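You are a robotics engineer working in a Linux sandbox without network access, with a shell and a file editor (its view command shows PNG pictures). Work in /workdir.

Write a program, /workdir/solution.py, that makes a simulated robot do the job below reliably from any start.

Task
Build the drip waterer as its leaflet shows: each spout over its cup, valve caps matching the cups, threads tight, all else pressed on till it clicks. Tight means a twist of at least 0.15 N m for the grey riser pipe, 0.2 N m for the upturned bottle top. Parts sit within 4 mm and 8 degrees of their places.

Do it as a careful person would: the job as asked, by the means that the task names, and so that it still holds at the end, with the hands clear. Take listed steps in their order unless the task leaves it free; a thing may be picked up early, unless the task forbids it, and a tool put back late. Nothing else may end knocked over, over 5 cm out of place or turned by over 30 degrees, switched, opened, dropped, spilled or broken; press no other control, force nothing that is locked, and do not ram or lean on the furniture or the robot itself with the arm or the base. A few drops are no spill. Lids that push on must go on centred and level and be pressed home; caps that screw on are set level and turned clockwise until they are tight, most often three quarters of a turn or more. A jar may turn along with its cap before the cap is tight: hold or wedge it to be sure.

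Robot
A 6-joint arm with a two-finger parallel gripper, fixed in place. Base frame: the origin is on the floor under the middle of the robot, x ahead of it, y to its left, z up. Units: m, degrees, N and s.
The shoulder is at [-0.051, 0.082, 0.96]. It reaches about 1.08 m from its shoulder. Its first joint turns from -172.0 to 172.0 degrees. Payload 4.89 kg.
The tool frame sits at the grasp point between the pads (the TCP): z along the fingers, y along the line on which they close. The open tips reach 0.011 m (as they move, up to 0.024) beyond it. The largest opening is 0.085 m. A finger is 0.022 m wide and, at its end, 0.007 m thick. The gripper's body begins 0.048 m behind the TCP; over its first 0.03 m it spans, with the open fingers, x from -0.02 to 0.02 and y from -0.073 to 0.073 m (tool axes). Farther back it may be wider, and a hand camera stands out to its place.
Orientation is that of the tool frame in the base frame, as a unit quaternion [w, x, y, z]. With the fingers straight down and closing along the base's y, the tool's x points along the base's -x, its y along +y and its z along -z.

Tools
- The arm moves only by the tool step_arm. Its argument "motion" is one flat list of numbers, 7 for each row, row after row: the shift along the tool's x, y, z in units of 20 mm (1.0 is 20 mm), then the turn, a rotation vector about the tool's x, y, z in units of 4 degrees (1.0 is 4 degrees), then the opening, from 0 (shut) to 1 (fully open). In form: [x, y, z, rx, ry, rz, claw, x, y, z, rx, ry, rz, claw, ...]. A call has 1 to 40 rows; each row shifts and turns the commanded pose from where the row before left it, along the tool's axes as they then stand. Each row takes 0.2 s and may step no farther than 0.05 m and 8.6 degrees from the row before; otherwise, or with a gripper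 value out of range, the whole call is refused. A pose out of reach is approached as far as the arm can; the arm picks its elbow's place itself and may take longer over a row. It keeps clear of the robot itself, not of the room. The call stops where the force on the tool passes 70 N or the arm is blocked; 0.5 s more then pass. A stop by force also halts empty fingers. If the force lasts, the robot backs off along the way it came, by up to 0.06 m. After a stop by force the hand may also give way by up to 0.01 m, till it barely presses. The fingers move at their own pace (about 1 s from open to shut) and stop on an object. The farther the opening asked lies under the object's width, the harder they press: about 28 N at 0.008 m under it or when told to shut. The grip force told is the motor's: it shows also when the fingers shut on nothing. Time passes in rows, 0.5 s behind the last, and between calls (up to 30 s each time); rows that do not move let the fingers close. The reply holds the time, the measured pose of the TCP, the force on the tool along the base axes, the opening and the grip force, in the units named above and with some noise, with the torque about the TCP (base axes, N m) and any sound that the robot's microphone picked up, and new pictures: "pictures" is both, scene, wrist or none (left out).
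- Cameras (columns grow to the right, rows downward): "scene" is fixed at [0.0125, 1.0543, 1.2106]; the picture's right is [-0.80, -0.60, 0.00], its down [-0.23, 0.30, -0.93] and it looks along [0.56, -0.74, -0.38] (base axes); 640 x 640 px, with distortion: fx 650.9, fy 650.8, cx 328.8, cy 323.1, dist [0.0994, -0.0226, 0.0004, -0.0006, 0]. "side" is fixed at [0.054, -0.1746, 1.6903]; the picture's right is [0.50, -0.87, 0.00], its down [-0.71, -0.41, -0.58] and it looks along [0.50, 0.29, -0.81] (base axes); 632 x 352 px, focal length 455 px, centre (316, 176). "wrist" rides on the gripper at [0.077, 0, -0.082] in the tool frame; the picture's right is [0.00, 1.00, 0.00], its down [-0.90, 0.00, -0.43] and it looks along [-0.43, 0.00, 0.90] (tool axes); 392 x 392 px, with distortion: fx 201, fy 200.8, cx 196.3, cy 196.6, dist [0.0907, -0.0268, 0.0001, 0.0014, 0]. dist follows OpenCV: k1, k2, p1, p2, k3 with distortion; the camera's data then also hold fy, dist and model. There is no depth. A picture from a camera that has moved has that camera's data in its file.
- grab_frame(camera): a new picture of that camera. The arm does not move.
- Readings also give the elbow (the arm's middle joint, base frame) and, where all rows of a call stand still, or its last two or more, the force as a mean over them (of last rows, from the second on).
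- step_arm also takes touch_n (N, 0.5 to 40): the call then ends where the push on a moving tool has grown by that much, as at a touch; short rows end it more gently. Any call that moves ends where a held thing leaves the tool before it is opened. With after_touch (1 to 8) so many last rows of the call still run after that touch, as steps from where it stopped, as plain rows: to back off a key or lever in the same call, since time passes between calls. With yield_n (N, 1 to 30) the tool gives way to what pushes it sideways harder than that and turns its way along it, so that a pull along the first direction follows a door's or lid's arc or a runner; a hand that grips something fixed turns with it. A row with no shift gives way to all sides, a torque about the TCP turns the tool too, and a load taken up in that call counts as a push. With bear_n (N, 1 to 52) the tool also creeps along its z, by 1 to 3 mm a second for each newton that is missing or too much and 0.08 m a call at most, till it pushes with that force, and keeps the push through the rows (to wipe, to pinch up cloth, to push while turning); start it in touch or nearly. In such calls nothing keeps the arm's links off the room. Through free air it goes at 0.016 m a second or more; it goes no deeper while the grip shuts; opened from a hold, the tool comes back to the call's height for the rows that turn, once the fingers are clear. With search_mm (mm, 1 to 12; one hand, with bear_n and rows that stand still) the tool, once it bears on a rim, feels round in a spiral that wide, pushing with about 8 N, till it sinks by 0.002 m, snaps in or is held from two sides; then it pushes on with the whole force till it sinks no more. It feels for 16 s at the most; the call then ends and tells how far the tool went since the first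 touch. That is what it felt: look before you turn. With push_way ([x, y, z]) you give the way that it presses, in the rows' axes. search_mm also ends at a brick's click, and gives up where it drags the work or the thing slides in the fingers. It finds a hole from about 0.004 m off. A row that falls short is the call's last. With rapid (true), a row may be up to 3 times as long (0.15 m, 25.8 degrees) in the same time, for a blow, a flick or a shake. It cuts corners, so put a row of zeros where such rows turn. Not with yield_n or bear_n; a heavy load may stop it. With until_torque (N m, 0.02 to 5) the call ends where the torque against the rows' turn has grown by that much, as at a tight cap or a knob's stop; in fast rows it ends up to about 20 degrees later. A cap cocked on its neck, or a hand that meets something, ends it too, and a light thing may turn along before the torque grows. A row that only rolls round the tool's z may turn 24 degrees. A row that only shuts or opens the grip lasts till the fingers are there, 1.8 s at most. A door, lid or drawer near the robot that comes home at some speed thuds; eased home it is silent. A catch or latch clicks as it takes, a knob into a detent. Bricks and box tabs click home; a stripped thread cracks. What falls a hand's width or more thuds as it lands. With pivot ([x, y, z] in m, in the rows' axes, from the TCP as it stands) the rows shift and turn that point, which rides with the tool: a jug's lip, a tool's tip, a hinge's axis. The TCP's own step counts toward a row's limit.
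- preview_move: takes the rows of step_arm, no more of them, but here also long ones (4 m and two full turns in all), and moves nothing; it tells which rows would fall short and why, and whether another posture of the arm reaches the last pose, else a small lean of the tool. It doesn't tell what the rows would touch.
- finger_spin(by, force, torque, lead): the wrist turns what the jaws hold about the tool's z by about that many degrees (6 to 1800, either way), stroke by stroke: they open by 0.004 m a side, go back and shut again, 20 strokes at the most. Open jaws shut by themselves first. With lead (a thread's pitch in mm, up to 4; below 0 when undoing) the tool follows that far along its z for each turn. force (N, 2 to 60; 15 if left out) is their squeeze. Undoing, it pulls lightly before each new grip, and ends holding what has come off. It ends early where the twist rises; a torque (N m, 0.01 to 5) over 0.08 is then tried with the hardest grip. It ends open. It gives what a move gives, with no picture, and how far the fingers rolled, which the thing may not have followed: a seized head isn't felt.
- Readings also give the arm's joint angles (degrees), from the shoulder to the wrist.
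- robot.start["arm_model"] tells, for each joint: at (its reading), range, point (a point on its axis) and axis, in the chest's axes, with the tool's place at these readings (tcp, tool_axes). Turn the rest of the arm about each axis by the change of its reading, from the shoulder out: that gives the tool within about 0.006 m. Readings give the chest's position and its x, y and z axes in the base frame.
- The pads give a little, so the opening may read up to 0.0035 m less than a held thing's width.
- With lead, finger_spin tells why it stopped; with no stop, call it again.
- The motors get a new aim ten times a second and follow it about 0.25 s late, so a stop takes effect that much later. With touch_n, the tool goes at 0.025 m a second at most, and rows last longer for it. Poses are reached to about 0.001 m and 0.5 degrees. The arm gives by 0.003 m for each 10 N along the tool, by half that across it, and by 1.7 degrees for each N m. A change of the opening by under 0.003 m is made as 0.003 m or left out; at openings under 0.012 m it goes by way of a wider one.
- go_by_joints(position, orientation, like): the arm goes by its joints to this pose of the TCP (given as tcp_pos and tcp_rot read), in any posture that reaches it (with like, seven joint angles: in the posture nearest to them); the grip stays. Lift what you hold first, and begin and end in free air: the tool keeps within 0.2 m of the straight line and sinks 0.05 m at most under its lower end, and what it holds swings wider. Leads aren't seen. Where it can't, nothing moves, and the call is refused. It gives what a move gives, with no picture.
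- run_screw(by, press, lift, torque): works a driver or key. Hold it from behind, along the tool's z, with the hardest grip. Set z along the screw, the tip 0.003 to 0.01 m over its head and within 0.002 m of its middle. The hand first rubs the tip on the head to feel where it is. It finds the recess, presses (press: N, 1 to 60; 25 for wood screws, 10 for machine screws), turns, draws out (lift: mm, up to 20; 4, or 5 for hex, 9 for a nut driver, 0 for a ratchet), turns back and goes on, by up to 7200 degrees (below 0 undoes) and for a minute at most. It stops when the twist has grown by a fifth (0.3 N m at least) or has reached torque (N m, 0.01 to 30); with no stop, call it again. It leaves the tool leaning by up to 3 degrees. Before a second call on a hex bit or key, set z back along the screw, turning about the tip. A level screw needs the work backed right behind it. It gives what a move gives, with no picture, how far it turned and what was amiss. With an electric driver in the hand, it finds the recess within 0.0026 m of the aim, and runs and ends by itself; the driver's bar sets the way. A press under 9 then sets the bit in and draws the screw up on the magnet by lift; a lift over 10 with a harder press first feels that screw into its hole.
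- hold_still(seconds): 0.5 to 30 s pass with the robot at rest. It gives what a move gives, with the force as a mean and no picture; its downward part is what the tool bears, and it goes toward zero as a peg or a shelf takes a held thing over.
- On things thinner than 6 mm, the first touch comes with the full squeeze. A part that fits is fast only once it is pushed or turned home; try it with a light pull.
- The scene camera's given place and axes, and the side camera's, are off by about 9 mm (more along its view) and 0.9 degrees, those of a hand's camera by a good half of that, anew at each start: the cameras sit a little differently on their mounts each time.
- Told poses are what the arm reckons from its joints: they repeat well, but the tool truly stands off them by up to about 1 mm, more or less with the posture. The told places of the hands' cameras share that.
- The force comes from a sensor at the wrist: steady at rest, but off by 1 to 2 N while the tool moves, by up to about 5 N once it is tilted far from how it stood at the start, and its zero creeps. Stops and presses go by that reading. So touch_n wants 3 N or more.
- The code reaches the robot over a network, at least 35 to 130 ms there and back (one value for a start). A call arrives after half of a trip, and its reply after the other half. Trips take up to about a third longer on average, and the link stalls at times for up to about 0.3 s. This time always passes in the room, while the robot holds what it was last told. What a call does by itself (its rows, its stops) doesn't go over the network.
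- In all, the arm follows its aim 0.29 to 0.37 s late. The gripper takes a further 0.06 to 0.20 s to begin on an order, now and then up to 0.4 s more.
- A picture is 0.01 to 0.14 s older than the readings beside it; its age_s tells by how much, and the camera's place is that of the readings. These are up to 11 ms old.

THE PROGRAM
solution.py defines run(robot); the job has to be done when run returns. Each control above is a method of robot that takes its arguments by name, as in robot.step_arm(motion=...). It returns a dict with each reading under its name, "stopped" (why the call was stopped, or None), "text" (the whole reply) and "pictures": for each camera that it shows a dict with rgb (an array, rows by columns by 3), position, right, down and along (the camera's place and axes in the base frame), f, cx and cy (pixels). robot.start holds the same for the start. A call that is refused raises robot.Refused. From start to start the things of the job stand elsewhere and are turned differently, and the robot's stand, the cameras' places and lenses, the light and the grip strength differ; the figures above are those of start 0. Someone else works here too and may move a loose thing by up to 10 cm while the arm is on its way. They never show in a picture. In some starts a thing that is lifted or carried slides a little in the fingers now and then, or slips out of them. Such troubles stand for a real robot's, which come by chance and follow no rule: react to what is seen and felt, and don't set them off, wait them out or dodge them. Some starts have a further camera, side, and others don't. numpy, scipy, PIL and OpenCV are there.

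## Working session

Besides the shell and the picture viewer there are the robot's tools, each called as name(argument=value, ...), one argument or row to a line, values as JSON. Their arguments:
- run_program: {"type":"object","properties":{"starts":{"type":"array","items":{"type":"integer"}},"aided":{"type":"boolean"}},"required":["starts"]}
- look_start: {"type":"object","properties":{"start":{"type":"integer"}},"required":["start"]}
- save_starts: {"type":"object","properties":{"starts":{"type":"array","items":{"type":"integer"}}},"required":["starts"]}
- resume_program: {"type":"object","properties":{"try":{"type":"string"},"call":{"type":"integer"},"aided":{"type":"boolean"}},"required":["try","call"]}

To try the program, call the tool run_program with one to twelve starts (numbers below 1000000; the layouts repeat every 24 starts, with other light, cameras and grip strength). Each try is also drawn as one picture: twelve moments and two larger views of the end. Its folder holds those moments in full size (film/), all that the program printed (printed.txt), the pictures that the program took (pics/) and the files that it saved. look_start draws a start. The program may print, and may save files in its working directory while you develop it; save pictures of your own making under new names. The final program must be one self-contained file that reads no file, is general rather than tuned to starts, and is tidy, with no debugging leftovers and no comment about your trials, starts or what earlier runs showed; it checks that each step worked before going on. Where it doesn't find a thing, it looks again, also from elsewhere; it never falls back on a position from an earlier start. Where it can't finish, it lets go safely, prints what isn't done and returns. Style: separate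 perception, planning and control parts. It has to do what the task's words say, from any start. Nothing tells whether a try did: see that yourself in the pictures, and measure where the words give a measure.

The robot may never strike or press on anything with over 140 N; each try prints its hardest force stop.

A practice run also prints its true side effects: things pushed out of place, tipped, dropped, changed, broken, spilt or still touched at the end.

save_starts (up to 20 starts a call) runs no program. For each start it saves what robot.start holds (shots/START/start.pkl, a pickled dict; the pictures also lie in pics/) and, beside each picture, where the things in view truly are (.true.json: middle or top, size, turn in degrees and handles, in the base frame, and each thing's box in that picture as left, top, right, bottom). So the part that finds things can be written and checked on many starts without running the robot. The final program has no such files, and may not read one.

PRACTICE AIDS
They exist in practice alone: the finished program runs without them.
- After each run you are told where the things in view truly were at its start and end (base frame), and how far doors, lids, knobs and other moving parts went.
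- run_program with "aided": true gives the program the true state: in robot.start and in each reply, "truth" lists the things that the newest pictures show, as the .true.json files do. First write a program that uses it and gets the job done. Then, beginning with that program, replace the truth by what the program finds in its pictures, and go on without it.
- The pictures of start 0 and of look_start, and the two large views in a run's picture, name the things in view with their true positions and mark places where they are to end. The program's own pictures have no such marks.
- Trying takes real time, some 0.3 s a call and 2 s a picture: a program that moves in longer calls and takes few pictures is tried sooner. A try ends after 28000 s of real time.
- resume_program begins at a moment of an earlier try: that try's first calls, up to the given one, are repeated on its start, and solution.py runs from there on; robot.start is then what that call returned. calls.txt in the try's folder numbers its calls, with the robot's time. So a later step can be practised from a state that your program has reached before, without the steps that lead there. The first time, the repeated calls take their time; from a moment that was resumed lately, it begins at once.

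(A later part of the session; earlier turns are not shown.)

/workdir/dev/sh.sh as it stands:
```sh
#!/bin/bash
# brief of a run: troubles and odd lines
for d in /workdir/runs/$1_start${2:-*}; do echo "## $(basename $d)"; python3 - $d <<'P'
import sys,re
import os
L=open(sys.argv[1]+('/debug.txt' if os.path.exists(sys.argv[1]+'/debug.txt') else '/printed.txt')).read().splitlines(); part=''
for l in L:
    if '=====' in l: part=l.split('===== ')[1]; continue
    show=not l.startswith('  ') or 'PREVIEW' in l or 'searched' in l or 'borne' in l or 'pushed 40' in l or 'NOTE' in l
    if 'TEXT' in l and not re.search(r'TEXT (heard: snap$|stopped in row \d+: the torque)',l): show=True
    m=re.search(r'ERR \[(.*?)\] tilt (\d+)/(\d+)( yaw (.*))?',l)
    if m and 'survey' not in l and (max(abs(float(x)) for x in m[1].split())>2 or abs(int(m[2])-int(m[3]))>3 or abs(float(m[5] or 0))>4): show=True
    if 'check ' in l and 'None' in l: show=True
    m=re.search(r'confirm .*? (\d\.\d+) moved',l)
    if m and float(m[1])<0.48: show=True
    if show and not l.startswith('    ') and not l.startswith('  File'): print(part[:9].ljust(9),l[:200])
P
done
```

```bash
cd /workdir; cat src/b_models.py src/f_plan.py
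```

```text
# ======================================================================================
# Models of the parts. Each stands on its origin with z up, as it does in the finished waterer.
# ======================================================================================

class Kind:
    """The model of a thing.

    rests: the ways it may rest, as (pose on a level face, [(colour, height) to look for], step of yaws to try);
    those without colours are only reckoned with once it has fallen.
    grips: where the fingers may take it, as (height on its axis, width there, how far the tips go past it).
    symmetric: turning it about its own z changes nothing.
    sure: the quality of a fit from which on it is no chance likeness.
    """

    def __init__(self, shapes, rests=(), grips=(), symmetric=True, sure=0.4):
        self.shapes, self.grips, self.symmetric, self.sure = shapes, grips, symmetric, sure
        self.solids = Solids.join(shape.solids for shape in shapes)
        self.spheres = self.solids.spheres() if grips else None
        ends = np.concatenate([apply(pose, [half, -half]) for pose, half in zip(self.solids.poses, self.solids.halves)])
        self.centre = (ends.min(axis=0) + ends.max(axis=0)) / 2
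        self.radius = np.linalg.norm(ends - self.centre, axis=1).max()
        self.top = ends[:, 2].max()
        self.width = np.ptp(ends, axis=0)[:2].min()
        self.colours = {shape.colour: Solids.join(s.solids for s in shapes if s.colour == shape.colour)
                        for shape in shapes}
        self.rests = [(shift(*-apply(pose, self.centre)[:2]) @ pose, *search) for pose, *search in rests]


def resting(tilt, height, axis=Y):
    return shift(z=height) @ turn(axis, tilt)


def arc(centre, radii, angles):
    """Points of an ellipse in the x-z plane."""
    angles = np.radians(angles)
    return np.c_[centre[0] + radii[0] * np.cos(angles), 0 * angles, centre[1] + radii[1] * np.sin(angles)]


UPRIGHT = np.eye(4)
COLOUR_ORDER = ("red", "yellow", "blue", "white")
STATIONS = (-0.095, -0.020, 0.055, 0.130)
CUP_ROW, SPOUT_ROW, VALVE_ROW = -0.0417, 0.018, 0.056
STUD_X, DRAIN_X = -0.165, 0.178
SLATE_TOP, SHOULDER_TOP, PIPE_LENGTH, BOTTLE_LENGTH = 0.018, 0.044, 0.110, 0.125
RACK_TOP, PEG_LENGTH, RACK_PEGS = 0.012, 0.012, (-0.09, -0.03, 0.03, 0.09)


def fitting(x, y, body, stem, top):
    profile = [(body, SLATE_TOP), (body, SHOULDER_TOP), (stem, SHOULDER_TOP), (stem, top)]
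    return Lathe("brass", profile, (x, y), trust=0.3)


BASE = Kind([Slab("slate", (-0.2, 0.2), (-0.0785, 0.0785), (0, 0.017), trust=0.15),
             Slab("tray", (-0.1317, 0.1667), (-0.0757, -0.0077), (0.017, 0.026),
                  [(x, CUP_ROW, 0.0214) for x in STATIONS]),
             Tube("copper", [(STUD_X, VALVE_ROW, 0.03), (DRAIN_X, VALVE_ROW, 0.03)], 0.006, trust=0.1),
             *(fitting(x, SPOUT_ROW, 0.0085, 0.003, 0.058) for x in STATIONS),
             *(fitting(x, VALVE_ROW, 0.010, 0.0026, 0.055) for x in STATIONS),
             fitting(STUD_X, VALVE_ROW, 0.016, 0.0073, 0.055), fitting(DRAIN_X, VALVE_ROW, 0.010, 0.005, 0.055)],
            [(UPRIGHT, [("tray", 0.025), ("slate", 0.016)], 4)], symmetric=False)
RACK = Kind([Slab("wood", (-0.040, 0.110), (-0.125, 0.125), (0, RACK_TOP)),
             *(Lathe("wood", [(0.003, RACK_TOP), (0.003, RACK_TOP + PEG_LENGTH)], (0, y), trust=0)
               for y in RACK_PEGS)],
            [(UPRIGHT, [("wood", 0.011)], 6)], symmetric=False)
RACK_TURNED = flat(2 * RACK.centre[0], 0, 0, 180)
BLOCK = Kind([Slab("wood", (-0.030, 0.030), (-0.04, 0.04), (0, 0.030), [(0, 0, 0.0066)]),
              Slab("wood", (-0.115, -0.030), (-0.04, 0.04), (0, 0.012)),
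              Lathe("wood", [(0.0106, 0.012), (0.0106, 0.0305)], (-0.078, 0))],
             [(UPRIGHT, [("wood", 0.011)], 6)], symmetric=False)
LEAFLET = Kind([Slab("paper", (0.002, 0.299), (-0.21, 0.21), (-0.004, 0), lean=60),
                *(Slab("paper", (x, 0.205), (-0.21, 0.21), (0, 1.6 * x), trust=0) for x in (0.004, 0.04, 0.08, 0.12))],
               [(UPRIGHT, [("paper", 0.002)], 6)], symmetric=False)


def pegs_of(rack):
    return [rack @ shift(0, y, RACK_TOP) for y in RACK_PEGS]


def cup(colour):
    body = [(0.0200, 0), (0.0234, 0.012), (0.0266, 0.024), (0.0270, 0.036), (0.0258, 0.0525)]
    return Kind([Lathe(colour, body), Lathe("plant", [(0.021, 0.0526), (0.020, 0.066), (0.010, 0.074)], trust=0),
                 Tube(colour, arc((0.028, 0.034), (0.014, 0.0125), np.linspace(-85, 85, 6)), 0.003)],
                [(UPRIGHT, [(colour, 0.02), ("plant", 0.062)], 360),
                 *((resting(90, 0.027) @ turn(Z, roll), [], 0) for roll in (58, -58, 140, -140))],
                [(0.033, 0.054, 0.009), (0.004, 0.050, 0.009)], symmetric=False)


def cap(colour, radius, height):
    return Kind([Lathe(colour, [(radius, 0), (radius, height)])],
                [(UPRIGHT, [(colour, 0.012)], 360), (resting(90, radius), [], 0)],
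                [(0.012, 2 * radius, 0.0085), *((level, 2 * radius, 0.004) for level in (0.012, 0.0065, 0.0145))],
                sure=0.55)


SPOUT = Kind([Lathe("black", [(0.0088, 0), (0.0088, 0.026)]),
              Tube("copper", [(0, 0, 0.026), *arc((0.030, 0.075), (0.030, 0.030), np.linspace(180, 0, 9))], 0.005),
              Lathe("black", [(0.004, 0.060), (0.0058, 0.066), (0.0058, 0.075)], (0.060, 0), trust=0.5)],
             [(resting(side, 0.008, X), [], 0) for side in (92, -92)],
             [(0.037, 0.010, 0.006), (0.05, 0.010, 0.012), (0.068, 0.010, 0.018), (0.016, 0.0176, 0.005)], symmetric=False)
PIPE = Kind([Lathe("grey", [(0.016, 0), (0.016, 0.030), (0.012, 0.030), (0.012, 0.0933), (0.014, 0.0933),
                            (0.014, 0.0974), (0.0106, 0.0974), (0.0106, PIPE_LENGTH)])],
            [(UPRIGHT, [("grey", 0.015), ("grey", 0.085)], 360), (resting(92.7, 0.0175), [("grey", 0.016)], 10)],
            [(height, 0.024, depth) for height in (0.074, 0.056) for depth in (0.013, 0.008, 0.004)])
STRAINER = Kind([Lathe("steel", [(0.005, 0), (0.005, 0.025)], trust=0.5),
                 Lathe("orange", [(0.0075, 0.025), (0.0083, 0.027), (0.0083, 0.0365), (0.0075, 0.0392), (0.006, 0.041)])],
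                [(UPRIGHT, [("orange", 0.033)], 360), (resting(83, 0.005), [("orange", 0.008)], 15)],
                [(0.034, 0.0166, depth) for depth in (0.007, 0.002)])
BOTTLE = Kind([Lathe("green", [(0.015, 0), (0.015, 0.022), (0.0205, 0.034), (0.0255, 0.046), (0.0285, 0.058),
                               (0.0285, BOTTLE_LENGTH)])],
              [(resting(0, 0.012), [("green", 0.06), ("green", 0.12)], 360),
               (resting(90, 0.0285), [("green", 0.028)], 10)],
              [(height, 0.057, depth) for height in (0.085, 0.105, 0.070) for depth in (0.016, 0.008)])
LID = Kind([Lathe("green", [(0.025, 0), (0.025, 0.0055), (0.030, 0.0055), (0.030, 0.0105), (0.009, 0.014),
                            (0.009, 0.030)])],
           [(UPRIGHT, [("green", 0.009)], 360)], [(0.024, 0.018, depth) for depth in (0.008, 0.004)])


# How a part joins the waterer. entry: the height over its seat at which it can first touch anything;
# play: the most by which it stands over its seat once it has slid on; capture: how far off it still slides on;
# force: the push that slides it on; torque: the least twist of a thread.
Joint = namedtuple("Joint", "fixing entry play capture force torque", defaults=[0.0])
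ON_TABLE = Joint("rest", 0.006, 0.02, 0.002, 4)


def leaflet_steps():
    """The parts in the leaflet's order, as (name, kind, place in the frame of the base, joint, part beneath)."""
    riser = flat(STUD_X, VALVE_ROW, SHOULDER_TOP)
    bottle = riser @ shift(z=0.098)
    in_well, on_stem = Joint("rest", 0.008, 0.003, 0.0015, 8), Joint("press", 0.013, 0.0075, 0.0015, 10)
    in_socket = Joint("push", 0.014, 0.008, 0.0012, 10)
    stations = list(zip(COLOUR_ORDER, STATIONS))
    return [*((f"{colour} cup", cup(colour), flat(x, CUP_ROW, SLATE_TOP, -60), in_well) for colour, x in stations),
            *((f"{colour} valve cap", cap(colour, 0.0111, 0.021), flat(x, VALVE_ROW, SHOULDER_TOP), on_stem)
              for colour, x in stations),
            *((f"{colour} cup's spout", SPOUT, flat(x, SPOUT_ROW, SHOULDER_TOP, -90), in_socket)
              for colour, x in stations),
            ("drain cap", cap("black", 0.010, 0.020), flat(DRAIN_X, VALVE_ROW, SHOULDER_TOP), on_stem),
            ("riser pipe", PIPE, riser, Joint("screw", 0.011, 0.0092, 0.001, 6, 0.15)),
            ("strainer", STRAINER, riser @ shift(z=0.085), Joint("rest", 0.025, 0.005, 0.0015, 6), "riser pipe"),
            ("bottle top", BOTTLE, bottle, Joint("screw", 0.0285, 0.0111, 0.001, 6, 0.2), "strainer"),
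            ("lid", LID, bottle @ shift(z=0.118), Joint("press", 0.007, 0.004, 0.0015, 8), "bottle top")]


# ======================================================================================
# Planning
# ======================================================================================

HOVER, BACK_OFF, LIFT, RELEASE = 0.04, 0.06, 0.03, 0.010
CARRY_HEIGHT, TRAVEL_HEIGHT = 0.018, 0.13
STROKE_STEP, MOST_TURNING = 8, 2200
YAWS = (0, 180, 90, -90, 45, -45, 135, -135)


def cheapest(options, *stages):
    """Yields (cost, option) by rising cost. Each stage adds to the cost, and is reckoned only when needed."""
    heap = sorted((cost, index, 0, option) for index, (cost, option) in enumerate(options))
    while heap:
        cost, index, stage, option = heapq.heappop(heap)
        if stage == len(stages):
            yield cost, option
        elif (cost := cost + stages[stage](option)) < np.inf:
            heapq.heappush(heap, (cost, index, stage + 1, option))


def line(a, b, step=0.025):
    distance, angle = gap(a, b)
    count = int(max(distance / step, angle / 7)) + 1
    return [blend(a, b, (i + 1) / count) for i in range(count)]


def swing(a, b, step=0.032):
    """A path round the robot's first joint that turns the tool as evenly moving joints would."""
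    qa, qb = joints_for(a), joints_for(b)
    if qa is None or qb is None:
        return None
    start, end = (np.array([heading(p), np.hypot(*p[:2]), p[2]]) for p in (a[:3, 3] - SHOULDER, b[:3, 3] - SHOULDER))

    def poses(count):
        path = []
        for share in np.arange(1, count + 1) / count:
            bearing, radius, z = start + share * (end - start)
            pose = arm_frames(qa + share * (qb - qa))[-1]
            pose[:3, 3] = SHOULDER + apply(turn(Z, bearing), [radius, 0, z])
            path.append(pose)
        return path

    rough = [a, *poses(8)]
    largest = np.max([gap(p, q) for p, q in zip(rough, rough[1:])], axis=0)
    return poses(int(8 * max(largest / [step, 230 * step])) + 1)


class Space:
    """Tells how far the robot, with what it carries, keeps from the obstacles."""

    def __init__(self, obstacles, opening, part=None, hold=None):
        self.obstacles, self.spheres, self.loaded = obstacles, hand_spheres(round(opening * 1000)), part is not None
        if self.loaded:
            self.spheres = np.r_[self.spheres, np.c_[apply(hold, part.kind.spheres[:, :3]), part.kind.spheres[:, 3]]]

    def hand_gaps(self, tool):
        near = self.obstacles.near(apply(tool, -0.05 * Z), 0.22)
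        return (near.distances(apply(tool, self.spheres[:, :3])) - self.spheres[:, 3]).min(axis=1)

    def gaps(self, tool):
        """The gaps to the obstacles near the hand and the arm's least gap; negative if out of reach."""
        q = joints_for(tool)
        if q is None:
            return np.array([-1.0])
        arm = arm_spheres(q)
        return np.r_[self.hand_gaps(tool), (self.obstacles.distance(arm[:, :3]) - arm[:, 3]).min() - 0.005]

    def crowding(self, *tools):
        """A cost that grows as the gaps shrink, and is infinite where the robot does not fit."""
        cost = 0.0
        for tool in tools:
            gaps = self.gaps(tool)
            if gaps.min() < 0.0015:
                return np.inf
            cost += (np.maximum(1 - gaps / 0.014, 0) ** 2).sum()
        return cost

    def is_clear(self, path, margin):
        return path is not None and all(self.gaps(tool).min() > margin for tool in path)

    def margin(self, tool):
        """The gap that a way from or to that pose has to keep."""
        return min(0.012, self.gaps(tool).min() - 0.002)

    def bridge(self, start, across, end):
        """The path from start to end by way of the poses across, or None if it is not clear."""
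        up, down, margins = line(start, across[0]), line(across[-1], end), (self.margin(start), self.margin(end))
        legs = (across, max(min(margins), 0.004)), (up, margins[0]), (down, margins[1])
        return [*up, *across, across[-1], *down] if all(self.is_clear(*leg) for leg in legs) else None

    def sagged(self, start, across, end, floor):
        """The poses across, let down as near to the floor and the obstacles as a gentle slope allows."""
        drops = []
        for tool in across:
            drop, most = 0.0, bottom(self.spheres, tool) - floor
            while drop < most and (room := self.hand_gaps(raised(tool, -drop)).min(initial=1) - CARRY_HEIGHT) > 0.002:
                drop += room
            drops.append(min(drop, most))
        for i, pose in ((0, start), (-1, end)):
            drops[i] = min(drops[i], across[i][2, 3] - pose[2, 3])
        index = np.arange(len(across))
        drops = (drops + 0.014 * np.maximum(np.abs(index - index[:, None]) - 1, 0)).min(axis=1)
        return [raised(tool, -drop) for tool, drop in zip(across, drops)]

    def routes(self, start, end, floor):
        """Clear paths that rise, swing above the floor and come down again, the lowest first. A load keeps low."""
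        if gap(start, end)[0] < 0.05 and self.is_clear(swing(start, end), min(self.margin(start), self.margin(end))):
            yield swing(start, end)
        detours = itertools.product((0, 0.03, 0.06, 0.1, 0.15, 0.21, 0.27, 0.33), (0, 0.06, 0.14, 0.25))
        for rise, pull in sorted(detours, key=lambda detour: detour[0] + detour[1] * (1 + self.loaded)):
            vias = []
            for pose in (start, end):
                out = (pose[:3, 3] - SHOULDER) * [1, 1, 0]
                inward = -unit(out) * np.clip(np.linalg.norm(out) - 0.5, -pull / 2, pull)
                vias.append(shift(*inward + max(floor + rise - bottom(self.spheres, pose), 0) * Z) @ pose)
            across = swing(*vias, 0.016 if self.loaded else 0.032)
            if across and (path := self.bridge(start, across := [vias[0], *across], end)):
                yield self.loaded and self.bridge(start, self.sagged(start, across, end, floor), end) or path


class Grasp:
    """A way to hold a part: the tool's pose in the part's frame, and the openings of the fingers.

    bite: the most by which the pads reach past the part's axis, which keeps them off the table where it lies.
    """

    def __init__(self, height, width, depth, play, bearing, lean, bite=np.inf):
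        self.key, self.bearing, self.lean = (height, depth, play, lean, bite), bearing, lean
        self.width, self.opening = width, min(width + 2 * play, MAX_OPENING)
        corner = depth * abs(np.sin(np.radians(lean))) + 0.011 * abs(np.cos(np.radians(lean)))
        self.tool = (flat(0, 0, height, bearing) @ shift(np.sign(lean) * max(corner - bite, 0)) @ FLIP @ turn(Y, lean)
                     @ shift(z=depth - tip_reach(width)))

    def fits(self, kind):
        """Whether nothing but the pads comes near the part itself."""
        return all(Space(kind.solids, opening).hand_gaps(self.tool).min() > 0.0014
                   for opening in (self.width + 0.008, self.opening))


def is_handy(part, pose):
    """Whether the part, taken at that pose, is held exactly enough to go straight to its place."""
    return pose[2, 2] > 0.98 or part.kind in (PIPE, BOTTLE, STRAINER)


def posture_cost(tool):
    """Upright hands with the wrist in mid range are the most exact."""
    q = joints_for(tool)
    return (angle_between(tool[:3, 2], -Z) / 45) ** 2 + 0.3 * (q[5] / 170) ** 2 + max(25 - q[2], 0) / 20


class Planner:
    """Chooses viewpoints, grasps and places in the scene as it is known."""

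    def __init__(self, scene):
        self.scene = scene

    def obstacles(self, *without):
        return Solids.join([self.scene.room, self.scene.solids(*without)])

    def viewpoints(self, thing, target, distance, yaw, pitch):
        """Tool poses from which the camera sees the target, those nearest to the wish first."""
        space, screen = Space(self.obstacles(), MAX_OPENING), self.obstacles(thing)
        sight = apply(turn(Y, -12), Z)
        wishes = itertools.product(range(-180, 180, 20), range(-45, 31, 15), (0, 0.04, 0.1))
        for turned, pitched, farther in sorted(wishes, key=lambda w: abs(w[0]) + abs(w[1] - pitch) * 1.5 + 400 * w[2]):
            facing = turn(Z, heading(target - SHOULDER) + yaw + turned) @ FLIP @ turn(Y, pitched)
            tool = shift(*target - apply(facing, CAMERA_MOUNT[:3, 3] + (distance + farther) * sight)) @ facing
            eye = apply(tool, CAMERA_MOUNT[:3, 3])
            if space.gaps(tool).min() > 0.02 and not screen.hide(target[None] + 0.03 * unit(eye - target), eye)[0]:
                yield tool

    def grasps(self, part, pose):
        """The grasps of the part at that pose that the arm can reach from above, with their costs."""
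        sides, bites = range(0, 360, 15), [np.inf]
        leans = (0, 12, 24, 36, 50) if pose[2, 2] > 0 else (180, 145, 130)
        if abs(pose[2, 2]) < 0.9:
            sides = heading(pose[2, :3]) + np.array([0, -8, 8, -16, 16, -24, 24])
            leans = (20, 35, 45, 55, 70, 90, 110, 125, 145, 160)
            bites += [0.007, 0.0045] * (part.kind.grips[0][1] < 0.023)
        for (rank, grip), (scant, bite), side, lean, sign, play in itertools.product(
                enumerate(part.kind.grips), enumerate(bites), sides, leans, (1, -1), (0.008, 0.004)):
            grasp = Grasp(*grip, play, side + 90 * (1 - sign), sign * lean, bite)
            tool = pose @ grasp.tool
            if tool[2, 2] < -0.5 and (lean or sign > 0) and joints_for(tool) is not None:
                yield 0.2 * rank + 0.4 * scant + 0.8 * (play < 0.008) + posture_cost(tool) + 3 * abs(tool[2, 1]), grasp

    def settings(self, part, goal, hold, opening):
        """The tool poses that set the held part at its goal, with their costs, the best first."""
        obstacles = self.obstacles(part)
        hand, loaded = Space(obstacles, opening), Space(obstacles, opening, part, hold)
        tools = [goal @ turn(Z, spin) @ inverse(hold) for spin in (range(0, 360, 15) if part.kind.symmetric else [0])]
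        return cheapest(((posture_cost(tool) + 3 * abs(tool[2, 1]), tool) for tool in tools
                         if tool[2, 2] < -0.4 and joints_for(tool) is not None),
                        lambda tool: hand.crowding(tool, tool @ shift(z=-BACK_OFF)) + loaded.crowding(raised(tool, HOVER)))

    def picks(self, part, pose, *stages):
        """The grasps that can take the part from that pose, the best first; the stages add further costs."""
        obstacles = self.obstacles(part)

        def approach(grasp):
            return Space(obstacles, grasp.opening).crowding(pose @ grasp.tool, pose @ grasp.tool @ shift(z=-BACK_OFF))

        def lift(grasp):
            if not grasp.fits(part.kind):
                return np.inf
            return Space(obstacles, grasp.width).crowding(pose @ grasp.tool, raised(pose @ grasp.tool, LIFT))

        return cheapest(self.grasps(part, pose), *stages[:-1], approach, lift, *stages[-1:])

    def transfers(self, part, pose, goal):
        """The grasps that can take the part from the pose to the goal, the best first."""
        costs = {}

        def least(grasp):
            return (grasp.lean / 45) ** 2 if goal[2, 2] > 0.9 else 0.0

        def setting(grasp):
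            key = grasp.key if part.kind.symmetric else (grasp.key, grasp.bearing)
            if key not in costs:
                costs[key] = next(self.settings(part, goal, inverse(grasp.tool), grasp.width + RELEASE), [np.inf])[0]
            return costs[key] - least(grasp)

        return self.picks(part, pose, lambda grasp: least(grasp) if least(grasp) < 2.2 else np.inf, setting)

    def transfer_cost(self, part, pose, goal):
        return next(self.transfers(part, pose, goal), [np.inf])[0]

    def free_spots(self, part):
        """Points of the table that are far from other things and easy to reach, the best first."""
        scene = self.scene
        points = PlanView([], scene.low + 0.07, scene.high - 0.07, 0.02).grid.reshape(-1, 3) + scene.level * Z
        room = np.minimum(scene.solids(part).distance(points + 0.01 * Z), 0.13)
        costs = -room + 0.25 * np.abs(np.linalg.norm((points - SHOULDER)[:, :2], axis=1) - 0.6)
        costs += 0.03 * np.linalg.norm(points - scene.base.centre, axis=1)
        spots = []
        for index in np.argsort(costs):
            if room[index] > part.kind.radius + 0.012 and all(np.linalg.norm(points[index] - spot) > 0.08 for spot in spots):
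                spots.append(points[index])
        return spots[:4]

    def resting_places(self, part):
        """Poses in which the part can be left on free spots of the table, last of them tilted as it now is."""
        kind = part.kind
        rests = [rest for rest, _, _ in kind.rests if rest[2, 3] < 0.005 or rest[2, 2] < 0.9]
        if abs(part.pose[2, 2]) < 0.9:
            centred = shift(*-part.centre[:2], -bottom(kind.spheres, part.pose)) @ part.pose
            rests.append(turn(Z, -heading(centred[:3, 2])) @ centred)
        for spot, rest in itertools.product(self.free_spots(part), rests):
            for yaw in [0] if kind.symmetric and rest[2, 2] > 0.9 else YAWS:
                yield flat(*spot, heading(spot - SHOULDER) + yaw) @ rest

    def stopovers(self, part):
        """Poses, with their joints, at which a part that can't go straight to its goal can be taken anew.

        A spout can only stand on its stem, though turned any way. Failing all else, the part is laid down elsewhere.
        """
        goal = self.scene.goal(part)
        places = [(goal @ turn(Z, yaw), part.joint._replace(force=4)) for yaw in YAWS if part.kind is SPOUT]
        places += [(pose, ON_TABLE) for pose in self.resting_places(part)]
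        handy = [place for place in places if is_handy(part, place[0])][:16]
        others = [place for place in places if not is_handy(part, place[0])][:32]
        for index, (pose, joint) in enumerate(handy + others) if next(self.picks(part, part.pose), None) else ():
            if self.transfer_cost(part, part.pose, pose) < np.inf:
                if index >= len(handy) or self.transfer_cost(part, pose, goal) < np.inf:
                    yield pose, joint

    def spout_rank(self, spout, goal):
        """How early a loose spout should go: first one on the base, then the easy ones, last those fallen or lost."""
        if spout.pose is None:
            return 40
        if self.scene.base.solids.distance([spout.centre * [1, 1, 0] + self.scene.level * Z])[0] < 0.01:
            return np.linalg.norm(spout.pose[:3, 3] - goal[:3, 3]) - 1
        return min(self.transfer_cost(spout, spout.pose, goal), 20) if is_handy(spout, spout.pose) else 30

    def pressings(self, part):
        """Tool poses with the shut fingertips on the top of the part, the best first."""
        space = Space(self.obstacles(part), 0)
        tools = [part.pose @ Grasp(part.kind.top, 0, 0, 0, bearing, lean).tool
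                 for bearing in range(0, 360, 15) for lean in (0, -10, 10)]
        return cheapest(((posture_cost(tool) + 20 * (1 + tool[2, 2]), tool) for tool in tools if joints_for(tool) is not None),
                        lambda tool: space.crowding(tool, raised(tool, 0.02)))

    def strokes(self, part):
        """The longest run of tool poses that turns the part clockwise about its own axis, and their opening."""
        width = part.kind.grips[0][1]
        best, opening = [], width + 0.018
        space = Space(self.obstacles(part), opening)
        upright = shift(*part.pose[:3, 3])
        for lean in (0, 15, -15, 30, -30, 45, -45):
            tools = [upright @ Grasp(part.kind.top - 0.025, width, 0.012, 0, -bearing, lean).tool
                     for bearing in range(0, 360, STROKE_STEP)]
            rolls = [joints_for(tool)[5] if space.gaps(tool).min() > 0.006 else None for tool in tools]
            run = []
            for i in list(range(len(tools))) * 2:
                joined = rolls[i] is not None and rolls[i - 1] is not None and abs(rolls[i] - rolls[i - 1]) < 90
                run = run + [tools[i]] if joined else []
                best = max(best, run[:38], key=len)
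            if len(best) * STROKE_STEP >= 100 - abs(lean):
                break
        return best, opening
```

```bash
cd /workdir; cat src/g_control.py; cat dev/hooks.py dev/x_slip.py dev/m.py dev/see.py dev/xhead.py; ls runs/023_start21
```

```text
# ======================================================================================
# Control
# ======================================================================================

class Trouble(Exception):
    """A step did not work as planned; the job looks again and tries anew."""


class Arm:
    """The robot's controls in terms of poses. It tracks the commanded pose, to which rows are relative."""

    def __init__(self, robot):
        self.robot, self.reading = robot, robot.start
        self.offsets = []
        self.note_offset(robot.start["pictures"]["wrist"])
        self.aim, self.asked, self.sounds = self.pose, MAX_OPENING, []

    def note_offset(self, picture):
        """The told place of the camera gives the tool's place more finely than its own reading."""
        tool = told_pose(picture) @ inverse(CAMERA_MOUNT)
        self.offsets.append(tool[:3, 3] - self.reading["tcp_pos"])

    @property
    def pose(self):
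        w, x, y, z = self.reading["tcp_rot"]
        pose = shift(*(self.reading["tcp_pos"] + np.median(self.offsets, axis=0)))
        pose[:3, :3] = Rotation.from_quat([x, y, z, w]).as_matrix()
        return pose

    @property
    def opening(self):
        return float(np.clip(self.reading["opening"], 0, MAX_OPENING))

    @property
    def clicked(self):
        """Whether a click was heard since the sounds were cleared, and nothing came off after it."""
        return [sound for sound in self.sounds if sound in ("snap", "pop")][-1:] == ["snap"]

    def rows(self, poses):
        steps = [inverse(a) @ b for a, b in zip([self.aim, *poses], poses)]
        return [float(v) for step in steps
                for v in (*step[:3, 3] / 0.02, *rotation_vector(step) / 4, self.asked / MAX_OPENING)]

    def send(self, poses, **options):
        """One call of at most 40 rows; tells whether it ran to its end."""
        try:
            self.reading = self.robot.step_arm(motion=self.rows(poses), **options)
        except self.robot.Refused as refusal:
            raise Trouble(f"the move was refused ({refusal})") from refusal
        text = self.reading["text"]
        self.sounds += [sound for line in text.splitlines() if line.startswith("heard")
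                        for sound in ("snap", "pop", "thud", "crack") if sound in line]
        finished = not self.reading["stopped"] and "out of reach" not in text
        if not finished or "bear_n" in options:
            self.aim = self.pose
        else:
            self.aim = poses[-1] if options else blend(poses[-1], self.pose, 0.25)
        return finished

    def follow(self, poses, **options):
        return all(self.send(poses[i:i + 40], **options) for i in range(0, len(poses), 40))

    def reaches(self, poses):
        """Asks the robot whether it can follow the poses without meeting itself."""
        sparse = poses[::-max(2, -(-len(poses) // 40))][::-1]
        try:
            return "fall short" not in self.robot.preview_move(motion=self.rows(sparse))["text"]
        except self.robot.Refused:
            return True

    def grip(self, opening):
        self.asked = float(np.clip(opening, 0, MAX_OPENING))
        self.send([self.aim])
        return self.opening

    def photograph(self):
        picture = self.robot.grab_frame(camera="wrist")["pictures"]["wrist"]
        self.note_offset(picture)
        return picture


# ---- development hooks
import pickle, time, traceback
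np.set_printoptions(precision=4, suppress=True, linewidth=250, legacy='1.25')
LOG, TRUTH, STATE, MAXPICS = [], [], {}, 420
OUT = open('debug.txt', 'w', buffering=1); say = print
def print(*a): say(*a, file=OUT)
def DEBUG(*a): print('  %.0fs #%d' % (STATE['job'].arm.reading['time_s'], STATE['calls']), *a)
def SNAP(scout):
    if STATE['aided']: scout.look()
def true_centre(thing, pose):
    n = thing.name
    key = {'riser pipe': 'pipe', 'drain cap': 'drain', 'bottle top': 'bottle'}.get(n, n)
    if n.endswith('cup'): key = n.split()[0] + ' succ'
    if n.endswith('spout'): key = 'spout'
    c = [t for t in TRUTH if key in t['name']]
    mine = apply(pose, {'succ': [0.009, 0, 0.037], 'spout': [0.0285, 0, 0.055], 'base': [0, 0, 0.029]}.get(key.split()[-1], thing.kind.centre))
    return (min(c, key=lambda t: np.linalg.norm(t['centre'] - mine)) if c else None), mine
def ERR(thing, pose):
    if pose is None: return 'NONE'
    t, mine = true_centre(thing, pose)
    if t is None: return ''
    yaw = '' if thing.kind.symmetric else ' yaw %.1f' % wrap(heading(pose[:3, 0]) - t['yaw'] + 90 * (thing.kind is SPOUT))
    return 'ERR %s tilt %.0f/%d%s' % (((mine - t['centre']) * 1000).round(1), angle_between(pose[:3, 2], Z), t['tilt'], yaw)
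class Spy:
    def __init__(s, robot): s.r, s.start, s.Refused = robot, robot.start, robot.Refused
    def __getattr__(s, name):
        def call(**k):
            r = getattr(s.r, name)(**k); STATE['calls'] += 1
            if name == 'grab_frame':
                TRUTH[:] = r.get('truth') or []; j = STATE['job']
                if len(LOG) > MAXPICS: raise KeyboardInterrupt
                import sys
                f = sys._getframe(); names = []
                while f: names.append(f.f_code.co_name); f = f.f_back
                LOG.append(dict(call=STATE['calls'], by=names[3:7], picture=r['pictures']['wrist'], opening=j.arm.opening, truth=list(TRUTH), poses=[t.pose for t in j.scene.things],
                                correction=j.scout.camera.correction, hold=j.hand.hold, held=j.hand.part and j.hand.part.name, table=(j.scene.level, j.scene.low, j.scene.high)))
            elif name == 'preview_move':
                if 'short' in r['text']: DEBUG('PREVIEW', r['text'][:200])
            else:
                extra = [l for l in r['text'].splitlines() if l.split(':')[0] not in ('time_s', 'tcp_pos', 'tcp_rot', 'ft_force', 'torque', 'opening', 'finger_force', 'joint angles', 'elbow', 'chest position', 'chest axes', 'mean force') and not l.startswith('joints allow') and 'changed by as much' not in l]
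                if extra: DEBUG('TEXT', ' | '.join(extra)[:300])
            return r
        return call
def run(robot):
    t0 = time.time(); STATE.update(calls=0, aided='truth' in robot.start)
    job = STATE['job'] = Job(Spy(robot))
    try: job.run()
    except BaseException: print(traceback.format_exc())
    pickle.dump(LOG, open('log.pkl', 'wb'))
    for f in (print, say): f('END', [p.name for p in job.scene.parts if not p.fixed], 'robot %.0fs real %.0fs cpu %.0fs pics %d' % (job.arm.reading['time_s'], time.time() - t0, time.process_time(), len(LOG)))

# dev: lets go of a few parts on their way, to try the recovery
_send = Arm.send
def send(self, poses, **options):
    job = STATE['job']; hand = job.hand
    if 'slips' not in STATE and job.scene.base.pose is not None and hand.part is not None:
        STATE['rng'] = rng = np.random.default_rng(int(abs(job.scene.base.pose[0, 3]) * 1e7))
        groups = [[0, 1, 2, 3], [4, 5, 6, 7, 12], [8, 9, 10, 11], [13, 14, 15, 16]]
        STATE['slips'] = {job.scene.parts[rng.choice(groups[g])].name: rng.choice([0, 0.15, 0.3, 0.6, 0.9]) for g in rng.permutation(4)[:NSLIPS]}
        DEBUG('NOTE slips', STATE['slips'])
    import sys
    callers = [sys._getframe(i).f_code.co_name for i in range(1, 7)]
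    if hand.part is not None and hand.part.name in STATE.get('slips', {}) and 'travel' in callers:
        share = STATE['slips'].pop(hand.part.name)
        k = int(share * len(poses))
        self.rows_ = self.rows
        base = self.rows(poses[:k + 4]); claw = min(hand.width + 0.02, 0.085) / 0.085
        for i in range(k, len(base) // 7): base[7 * i + 6] = claw
        self.reading = self.robot.step_arm(motion=base); self.aim = self.pose
        self.reading = dict(self.reading, stopped='the held thing left the tool')
        DEBUG('NOTE let go of', hand.part.name, 'at', apply(poses[min(k + 2, len(poses) - 1)] @ hand.hold, [0, 0, 0]).round(3))
        return False
    return _send(self, poses, **options)
Arm.send = send
NSLIPS = 2
import sys,pickle,glob,time; sys.path.insert(0,'/workdir'); sys.path.insert(0,'/workdir/dev')
SRC=sorted(glob.glob('/workdir/src/*.py'),key=lambda f:f.replace('a2_','az_').replace('/a_','/aa_'))
exec(compile(''.join(open(f).read() for f in SRC),'all','exec'))
np.set_printoptions(precision=4,suppress=True,linewidth=200)
LOGS={int(f.split('start')[1].split('/')[0]):f for f in glob.glob('/workdir/runs/01[67]_start*/log.pkl')}
def load(f):
    L=pickle.load(open(LOGS.get(f,f),'rb')); cam=Camera(L[0][2]); V=[]; T={}
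    for tag,d,p,t in L:
        v=View(cam,p,d['opening']); v.tag=tag; v.truth=t; V.append(v)
        for x in t or []: T[(x['name'],tuple(x['centre']))]=x
    return cam,V,list(T.values())
def tile(ims,cols,f='v/a.png'):
    h=max(i.shape[0] for i in ims); w=max(i.shape[1] for i in ims)
    M=np.zeros(((len(ims)+cols-1)//cols*h,cols*w,3),np.uint8)
    for k,i in enumerate(ims): M[k//cols*h:k//cols*h+i.shape[0],k%cols*w:k%cols*w+i.shape[1]]=i
    cv2.imwrite('/workdir/'+f,M)
def draw(v,P,scale=3,crop=None,at=None):
    im=cv2.resize(v.rgb[...,::-1],None,fx=scale,fy=scale,interpolation=cv2.INTER_CUBIC)
    uv=v.project(P) if len(P) else np.zeros((0,2))
    for u in (uv+0.5)*scale-0.5:
        if abs(u).max()<5000: cv2.circle(im,(int(round(u[0])),int(round(u[1]))),1,(255,0,255),-1)
    if crop:
        m=(((np.median(uv,0) if at is None else v.project(np.array([at]))[0])+.5)*scale).astype(int); im=cv2.copyMakeBorder(im,crop,crop,crop,crop,0); m=np.clip(m,0,int(392*scale)); im=im[m[1]:m[1]+2*crop,m[0]:m[0]+2*crop]
    return im
def true_pose(t):
    n=t['name']; c=np.array(t['centre'])
    if 'cup' in n: return flat(c[0],c[1],0.72,t['yaw'])@shift(-0.009)
    if 'spout' in n: return flat(c[0],c[1],0.732,t['yaw']-90)@shift(-0.0285)
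    if t['tilt']>4: 
        P=turn(Z,t['yaw'])@turn(Y,t['tilt']); return shift(*c)@P@shift(0,0,-(0.055 if 'pipe' in n else 0.0205))
    return flat(c[0],c[1],t['foot_top_z'][0],t['yaw'])
def DEBUG(*a):
    if VERB: print('   ',*a)
VERB=False; STATE={}
def truth_for(th,T):
    key={'riser pipe':'pipe','base':'base','strainer':'strainer','drain cap':'drain'}.get(th.name)
    if th.name.endswith('cup'): key=th.name.split()[0]+' succ'
    if 'valve' in th.name: key=th.name
    if 'spout' in th.name and 'rack' not in th.name: key='spout'
    c=[t for t in T if key and key in t['name']]
    if not c or th.pose is None: return None
    return min((true_pose(t) for t in c),key=lambda P:np.linalg.norm(P[:3,3]-th.pose[:3,3]))
def err(th,T):
    P=truth_for(th,T)
    if P is None: return ''
    return ' err %s tilt %.1f yaw %.1f'%(np.round((th.centre-apply(P,th.kind.centre))*1000,1),angle_between(P[:3,2],th.pose[:3,2]),0 if th.kind.symmetric else wrap(heading(th.pose[:3,0])-heading(P[:3,0])))
def overlay(sc,v,scale=2):
    P=[apply(t.pose,outline(t.kind,t.pose,v,sc.solids(t))[0]) for t in sc.things if t.pose is not None]
    im=cv2.resize(v.rgb[...,::-1],None,fx=scale,fy=scale,interpolation=cv2.INTER_CUBIC)
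    for u in np.round((v.project(np.concatenate(P))+0.5)*scale-0.5).astype(int):
        if 0<=u.min() and u.max()<392*scale: im[u[1],u[0]]=(255,0,255)
    return im
def loadrun(n,start=None):
    f=glob.glob('/workdir/runs/%03d_start%s/log.pkl'%(n,'*' if start is None else start))[0]
    L=pickle.load(open(f,'rb')); cam=Camera(L[0]['picture'])
    for e in L: e['view']=View(cam,e['picture'],e['opening'])
    cam.correction=L[-1]['correction']
    return cam,L
def scene_of(e):
    sc=Scene(); sc.level,sc.low,sc.high=e['table']
    for t,p in zip(sc.things,e['poses']): t.pose=p
    return sc
def named(sc,n): return [t for t in sc.things if t.name==n][0]
def ERR(*a): return ''
# see.py run:start:call:name[:scale] ...   overlay of the believed pose on logged views
exec(open('/workdir/dev/m.py').read())
ims=[]; cache={}; cols=3; size=220
for a in sys.argv[1:]:
    if a.startswith('c='): cols=int(a[2:]); continue
    if a.startswith('s='): size=int(a[2:]); continue
    r,s,calls,name,*sc_=a.split(':')
    if (r,s) not in cache: cache[r,s]=loadrun(int(r),int(s))
    cam,L=cache[r,s]
    for c in calls.split(','):
        e=min(L,key=lambda e:abs(e['call']-int(c))); sc=scene_of(e); v=e['view']
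        if name=='all': im=cv2.resize(overlay(sc,v,2),(2*size,2*size),interpolation=cv2.INTER_AREA)
        else:
            p=[t for t in sc.things if t.name.startswith(name.replace('_',' '))][-1 if name.endswith("'") else 0]; P=v.tool@e['hold'] if e['held']==p.name else p.pose
            pts=apply(P,outline(p.kind,P,v,sc.solids(p))[0]); im=draw(v,pts,float(sc_[0]) if sc_ else 3,size,apply(P,p.kind.centre)).copy()
        cv2.putText(im,'%s #%d %s'%(s,e['call'],e['by'][0][:10]),(4,14),0,0.45,(0,255,255),1); ims.append(im)
tile(ims,cols)
import sys,glob,pickle
SRC=sorted(glob.glob('/workdir/src/*.py'),key=lambda f:f.replace('a2_','az_').replace('/a_','/aa_'))
exec(compile(''.join(open(f).read() for f in SRC),'all','exec'))
np.set_printoptions(precision=4,suppress=True,linewidth=200,legacy='1.25')
def DEBUG(*a): print(*a)
def SNAP(*a): pass
def ERR(*a): return ''
def resumed(robot,runno,call):
    L=pickle.load(open(glob.glob('/workdir/runs/%03d_start*/log.pkl'%runno)[0],'rb')); e=min(L,key=lambda e:abs(e['call']-call))
    r=robot.hold_still(seconds=0.5); r['pictures']=robot.grab_frame(camera='wrist')['pictures']; robot.start=r
    j=Job(robot); sc=j.scene; sc.level,sc.low,sc.high=e['table']
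    for t,p in zip(sc.things,e['poses']): t.pose=p; t.quality=0.6
    j.scout.camera.correction=e['correction']; j.arm.asked=j.arm.opening
    if e['held']:
        j.hand.part=[t for t in sc.things if t.name==e['held']][0]; j.hand.hold=e['hold']; j.hand.width=j.arm.opening; j.arm.asked=0
    return j
calls.txt
debug.txt
film
film.png
log.pkl
pics
printed.txt
solution.py
```

```bash
cd /workdir; for s in 18 21; do dev/sh.sh 023 $s | cut -c1-170 | head -60; done
```

```text
## 023_start18
red cup     89s #63 NOTE slips {'strainer': 0.15, 'yellow cup': 0.0}
yellow cu   123s #84 check yellow cup None NONE
yellow cu yellow cup: it is no longer where it was
yellow cu   135s #94 confirm yellow cup 0.02 moved [-0.008  -0.0004  0.0099] ERR [ 19.7 -68.1   8.9] tilt 0/0 yaw -116.2
yellow cu   135s #94 searched for yellow cup 0.68 [[0.0, -0.0, 1.0], [0.49, 0.76, 0.719]]
yellow cu   163s #113 NOTE let go of yellow cup at [0.495 0.745 0.757]
yellow cu yellow cup: it slipped out of the fingers
white cup   259s #174 confirm white cup 0.56 moved [ 0.0008 -0.0001  0.    ] ERR [ 1.1  1.6 -0.9] tilt 0/0 yaw -5.3
white cup   264s #177 check white cup [0. 0. 0.] ERR [ 1.1  1.6 -0.9] tilt 0/0 yaw -5.3
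white cup white cup's spout: the fingers met something
white cup white cup's spout: the fingers met something
white cup white cup's spout: the fingers met something
white cup white cup's spout: the fingers met something
white cup white cup's spout: the fingers met something
strainer    1001s #598 TEXT heard: thud
strainer    1004s #598 NOTE let go of strainer at [0.609 0.593 0.891]
strainer  strainer: it slipped out of the fingers
strainer    1020s #609 confirm strainer 0.05 moved [ 0.0001 -0.0012  0.    ] ERR [-32.4 -11.8  11.6] tilt 0/83
strainer    1020s #609 searched for strainer 0.72 [[0.998, -0.045, 0.041], [0.62, 0.606, 0.728]]
strainer  strainer: there is no way to take it
strainer  strainer: there is no way to take it
strainer  strainer: there is no way to take it
strainer  strainer: there is no way to take it
white cup white cup's spout: the fingers met something
white cup white cup's spout: the fingers met something
white cup white cup's spout: the fingers met something
white cup white cup's spout: the fingers met something
white cup white cup's spout: the fingers met something
strainer  strainer: there is no way to take it
strainer  strainer: there is no way to take it
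strainer  strainer: there is no way to take it
strainer  strainer: there is no way to take it
strainer  strainer: there is no way to take it
review    Not done: white cup's spout, strainer, bottle top, lid
review    END ["white cup's spout", 'strainer', 'bottle top', 'lid'] robot 1318s real 993s cpu 83s pics 204
## 023_start21
red cup     93s #63 NOTE slips {'yellow cup': 0.3, "red cup's spout": 0.9}
yellow cu   276s #164 NOTE let go of yellow cup at [0.53  0.522 0.809]
yellow cu yellow cup: it slipped out of the fingers
yellow cu   291s #175 confirm yellow cup 0.08 moved [-0.0014 -0.0005  0.    ] ERR [  11.6 -226.7   14.9] tilt 0/90 yaw 59.9
yellow cu   291s #175 searched for yellow cup 0.35 [[0.037, 0.489, 0.871], [0.574, 0.391, 0.726]]
yellow cu   307s #184 confirm yellow cup 0.19 moved [ 0.0043 -0.005   0.0083] ERR [  54.4 -329.5   25.7] tilt 38/90 yaw 72.8
yellow cu   307s #184 searched for yellow cup 0.35 [[0.037, 0.489, 0.871], [0.574, 0.391, 0.726]]
yellow cu   325s #193 confirm yellow cup 0.15 moved [ 0.0042 -0.0011  0.0031] ERR [  51.8 -327.3   20. ] tilt 39/90 yaw 76.5
yellow cu   342s #202 searched for yellow cup 0.67 [[0.195, -0.981, -0.0], [0.511, 0.766, 0.743]]
red valve   595s #333 pushed 40 [0.6111 0.4457 0.8087] ['snap']
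yellow va   659s #366 pushed 40 [0.612  0.3707 0.8088] ['snap']
red cup's   798s #449 NOTE let go of red cup's spout at [0.573 0.445 0.792]
red cup's red cup's spout: it slipped out of the fingers
red cup's   815s #460 confirm red cup's spout 0.18 moved [ 0.0027 -0.0029  0.0053] ERR [37.3 34.5 27.2] tilt 0/45 yaw -105.6
red cup's   815s #460 searched for red cup's spout 0.28 [[0.48, -0.299, -0.825], [0.623, 0.525, 0.843]]
red cup's   829s #469 confirm red cup's spout 0.08 moved [ 0.002  -0.0006 -0.0065] ERR [149.5  77.6  37.9] tilt 146/45 yaw 92.1
red cup's   829s #469 searched for red cup's spout 0.24 [[0.083, -0.996, -0.035], [0.569, 0.39, 0.834]]
red cup's   844s #478 confirm red cup's spout 0.22 moved [ 0.0051  0.     -0.0029] ERR [ 38.7 -74.3  63.2] tilt 92/45 yaw -10.6
red cup's   859s #487 searched for red cup's spout 0.38 [[-0.119, 0.762, -0.636], [0.654, 0.629, 0.835]]
red cup's   877s #496 confirm red cup's spout 0.22 moved [-0.0002 -0.0008 -0.0008] ERR [157.4 249.8  17.2] tilt 129/45 yaw 132.5
red cup's   877s #496 searched for red cup's spout 0.32 [[-0.521, -0.618, -0.589], [0.572, 0.457, 0.848]]
red cup's   893s #505 confirm red cup's spout 0.23 moved [0.0014 0.0005 0.0006] ERR [44.  26.9 29.6] tilt 124/45 yaw -144.8
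red cup's   912s #520 searched for red cup's spout 0.38 [[0.428, 0.019, -0.904], [0.571, 0.243, 0.845]]
red cup's   930s #529 confirm red cup's spout 0.22 moved [0.0017 0.0002 0.0025] ERR [  62.6 -177.6   22. ] tilt 156/45 yaw 14.8
red cup's   930s #529 searched for red cup's spout 0.4 [[0.317, 0.614, -0.723], [0.614, 0.659, 0.853]]
red cup's   949s #538 confirm red cup's spout 0.17 moved [ 0.0004 -0.0004  0.0017] ERR [138.1 264.4  39.4] tilt 137/45 yaw 117.8
red cup's   1020s #607 searched for red cup's spout 0.42 [[0.089, 0.995, -0.035], [0.435, 0.32, 0.822]]
red cup's   1045s #616 confirm red cup's spout 0.14 moved [ 0.005  -0.0023 -0.0065] ERR [-58.9 -36.7  21.6] tilt 92/45 yaw 157.7
red cup's   1045s #616 searched for red cup's spout 0.36 [[0.089, -0.995, -0.035], [0.446, 0.411, 0.801]]
red cup's   1068s #625 confirm red cup's spout 0.14 moved [ 0.0034 -0.0033 -0.0061] ERR [-74.8 -56.3  51.2] tilt 92/45 yaw -9.3
red cup's   1101s #628 check red cup's spout None NONE
red cup's red cup's spout: it is no longer where it was
red cup's   1117s #638 confirm red cup's spout 0.31 moved [-0.0003 -0.0007  0.0054] ERR [ 8.7 -5.  47.7] tilt 92/45 yaw -31.4
red cup's   1117s #638 searched for red cup's spout 0.28 [[0.34, -0.642, -0.687], [0.553, 0.349, 0.845]]
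red cup's   1131s #647 confirm red cup's spout 0.14 moved [ 0.0005 -0.0006  0.0019] ERR [  78.3 -106.3   60.7] tilt 137/45 yaw 126.1
red cup's   1131s #647 searched for red cup's spout 0.22 [[0.759, -0.651, -0.035], [0.546, 0.391, 0.756]]
red cup's   1147s #656 confirm red cup's spout 0.18 moved [-0.0017 -0.0021  0.0002] ERR [ 60.4 -75.   -3.5] tilt 92/45 yaw 37.7
red cup's   1162s #665 searched for red cup's spout 0.37 [[-0.599, -0.433, -0.674], [0.569, 0.442, 0.853]]
red cup's   1180s #674 confirm red cup's spout 0.23 moved [-0.0001 -0.0008  0.0017] ERR [38.6 23.7 32.3] tilt 132/45 yaw -148.0
red cup's   1180s #674 searched for red cup's spout 0.42 [[-0.604, -0.523, 0.601], [0.676, 0.71, 0.734]]
red cup's   1196s #683 confirm red cup's spout 0.13 moved [ 0.0002 -0.0007 -0.0063] ERR [156.4 263.4  10.8] tilt 50/45 yaw 139.0
red cup's   1215s #698 searched for red cup's spout 0.32 [[0.173, 0.656, -0.734], [0.633, 0.666, 0.826]]
red cup's   1238s #707 confirm red cup's spout 0.16 moved [ 0.0005 -0.0017  0.0017] ERR [155.4 278.4  14.3] tilt 135/45 yaw 130.4
red cup's   1238s #707 searched for red cup's spout 0.34 [[-0.877, 0.332, 0.347], [0.693, 0.656, 0.761]]
red cup's   1256s #716 confirm red cup's spout 0.2 moved [ 0.0014  0.0007 -0.0025] ERR [142.3 258.9  37.9] tilt 72/45 yaw 109.7
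red cup's   1328s #785 searched for red cup's spout 0.39 [[0.503, 0.51, -0.698], [0.422, 0.33, 0.843]]
red cup's   1354s #794 confirm red cup's spout 0.13 moved [ 0.0006  0.0001 -0.0009] ERR [-70.9 -25.6  48.3] tilt 135/45 yaw -79.8
red cup's   1354s #794 searched for red cup's spout 0.33 [[-0.001, 0.999, -0.035], [0.468, 0.228, 0.773]]
red cup's   1379s #803 confirm red cup's spout 0.19 moved [ 0.0024  0.0003 -0.0024] ERR [ -56.7 -124.5   27.3] tilt 92/45 yaw -16.5
red cup's red cup's spout: there is no way to take it
red cup's   1401s #813 confirm red cup's spout 0.26 moved [ 0.0015 -0.0002  0.0015] ERR [-2.9  0.2 57.1] tilt 92/45 yaw -53.1
red cup's   1401s #813 searched for red cup's spout 0.36 [[0.382, 0.668, -0.639], [0.552, 0.302, 0.858]]
red cup's   1415s #822 confirm red cup's spout 0.27 moved [ 0.0002 -0.0009  0.0029] ERR [ 72.4 -90.3  44.5] tilt 129/45 yaw 100.1
red cup's   1415s #822 searched for red cup's spout 0.33 [[0.409, -0.869, -0.278], [0.549, 0.363, 0.834]]
red cup's   1430s #831 confirm red cup's spout 0.21 moved [ 0.001   0.0001 -0.0118] ERR [  39.3 -105.9   67.2] tilt 92/45 yaw 11.7
red cup's   1446s #840 searched for red cup's spout 0.37 [[-0.579, -0.476, -0.662], [0.568, 0.445, 0.851]]
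red cup's   1464s #849 confirm red cup's spout 0.24 moved [ 0.0019 -0.0001  0.0021] ERR [40.4 25.6 30.2] tilt 132/45 yaw -147.6
red cup's   1464s #849 searched for red cup's spout 0.36 [[0.303, -0.951, 0.056], [0.59, 0.298, 0.771]]
red cup's   1482s #858 confirm red cup's spout 0.19 moved [ 0.0001 -0.001   0.0049] ERR [  73.6 -170.4   -4.6] tilt 92/45 yaw 3.4
```

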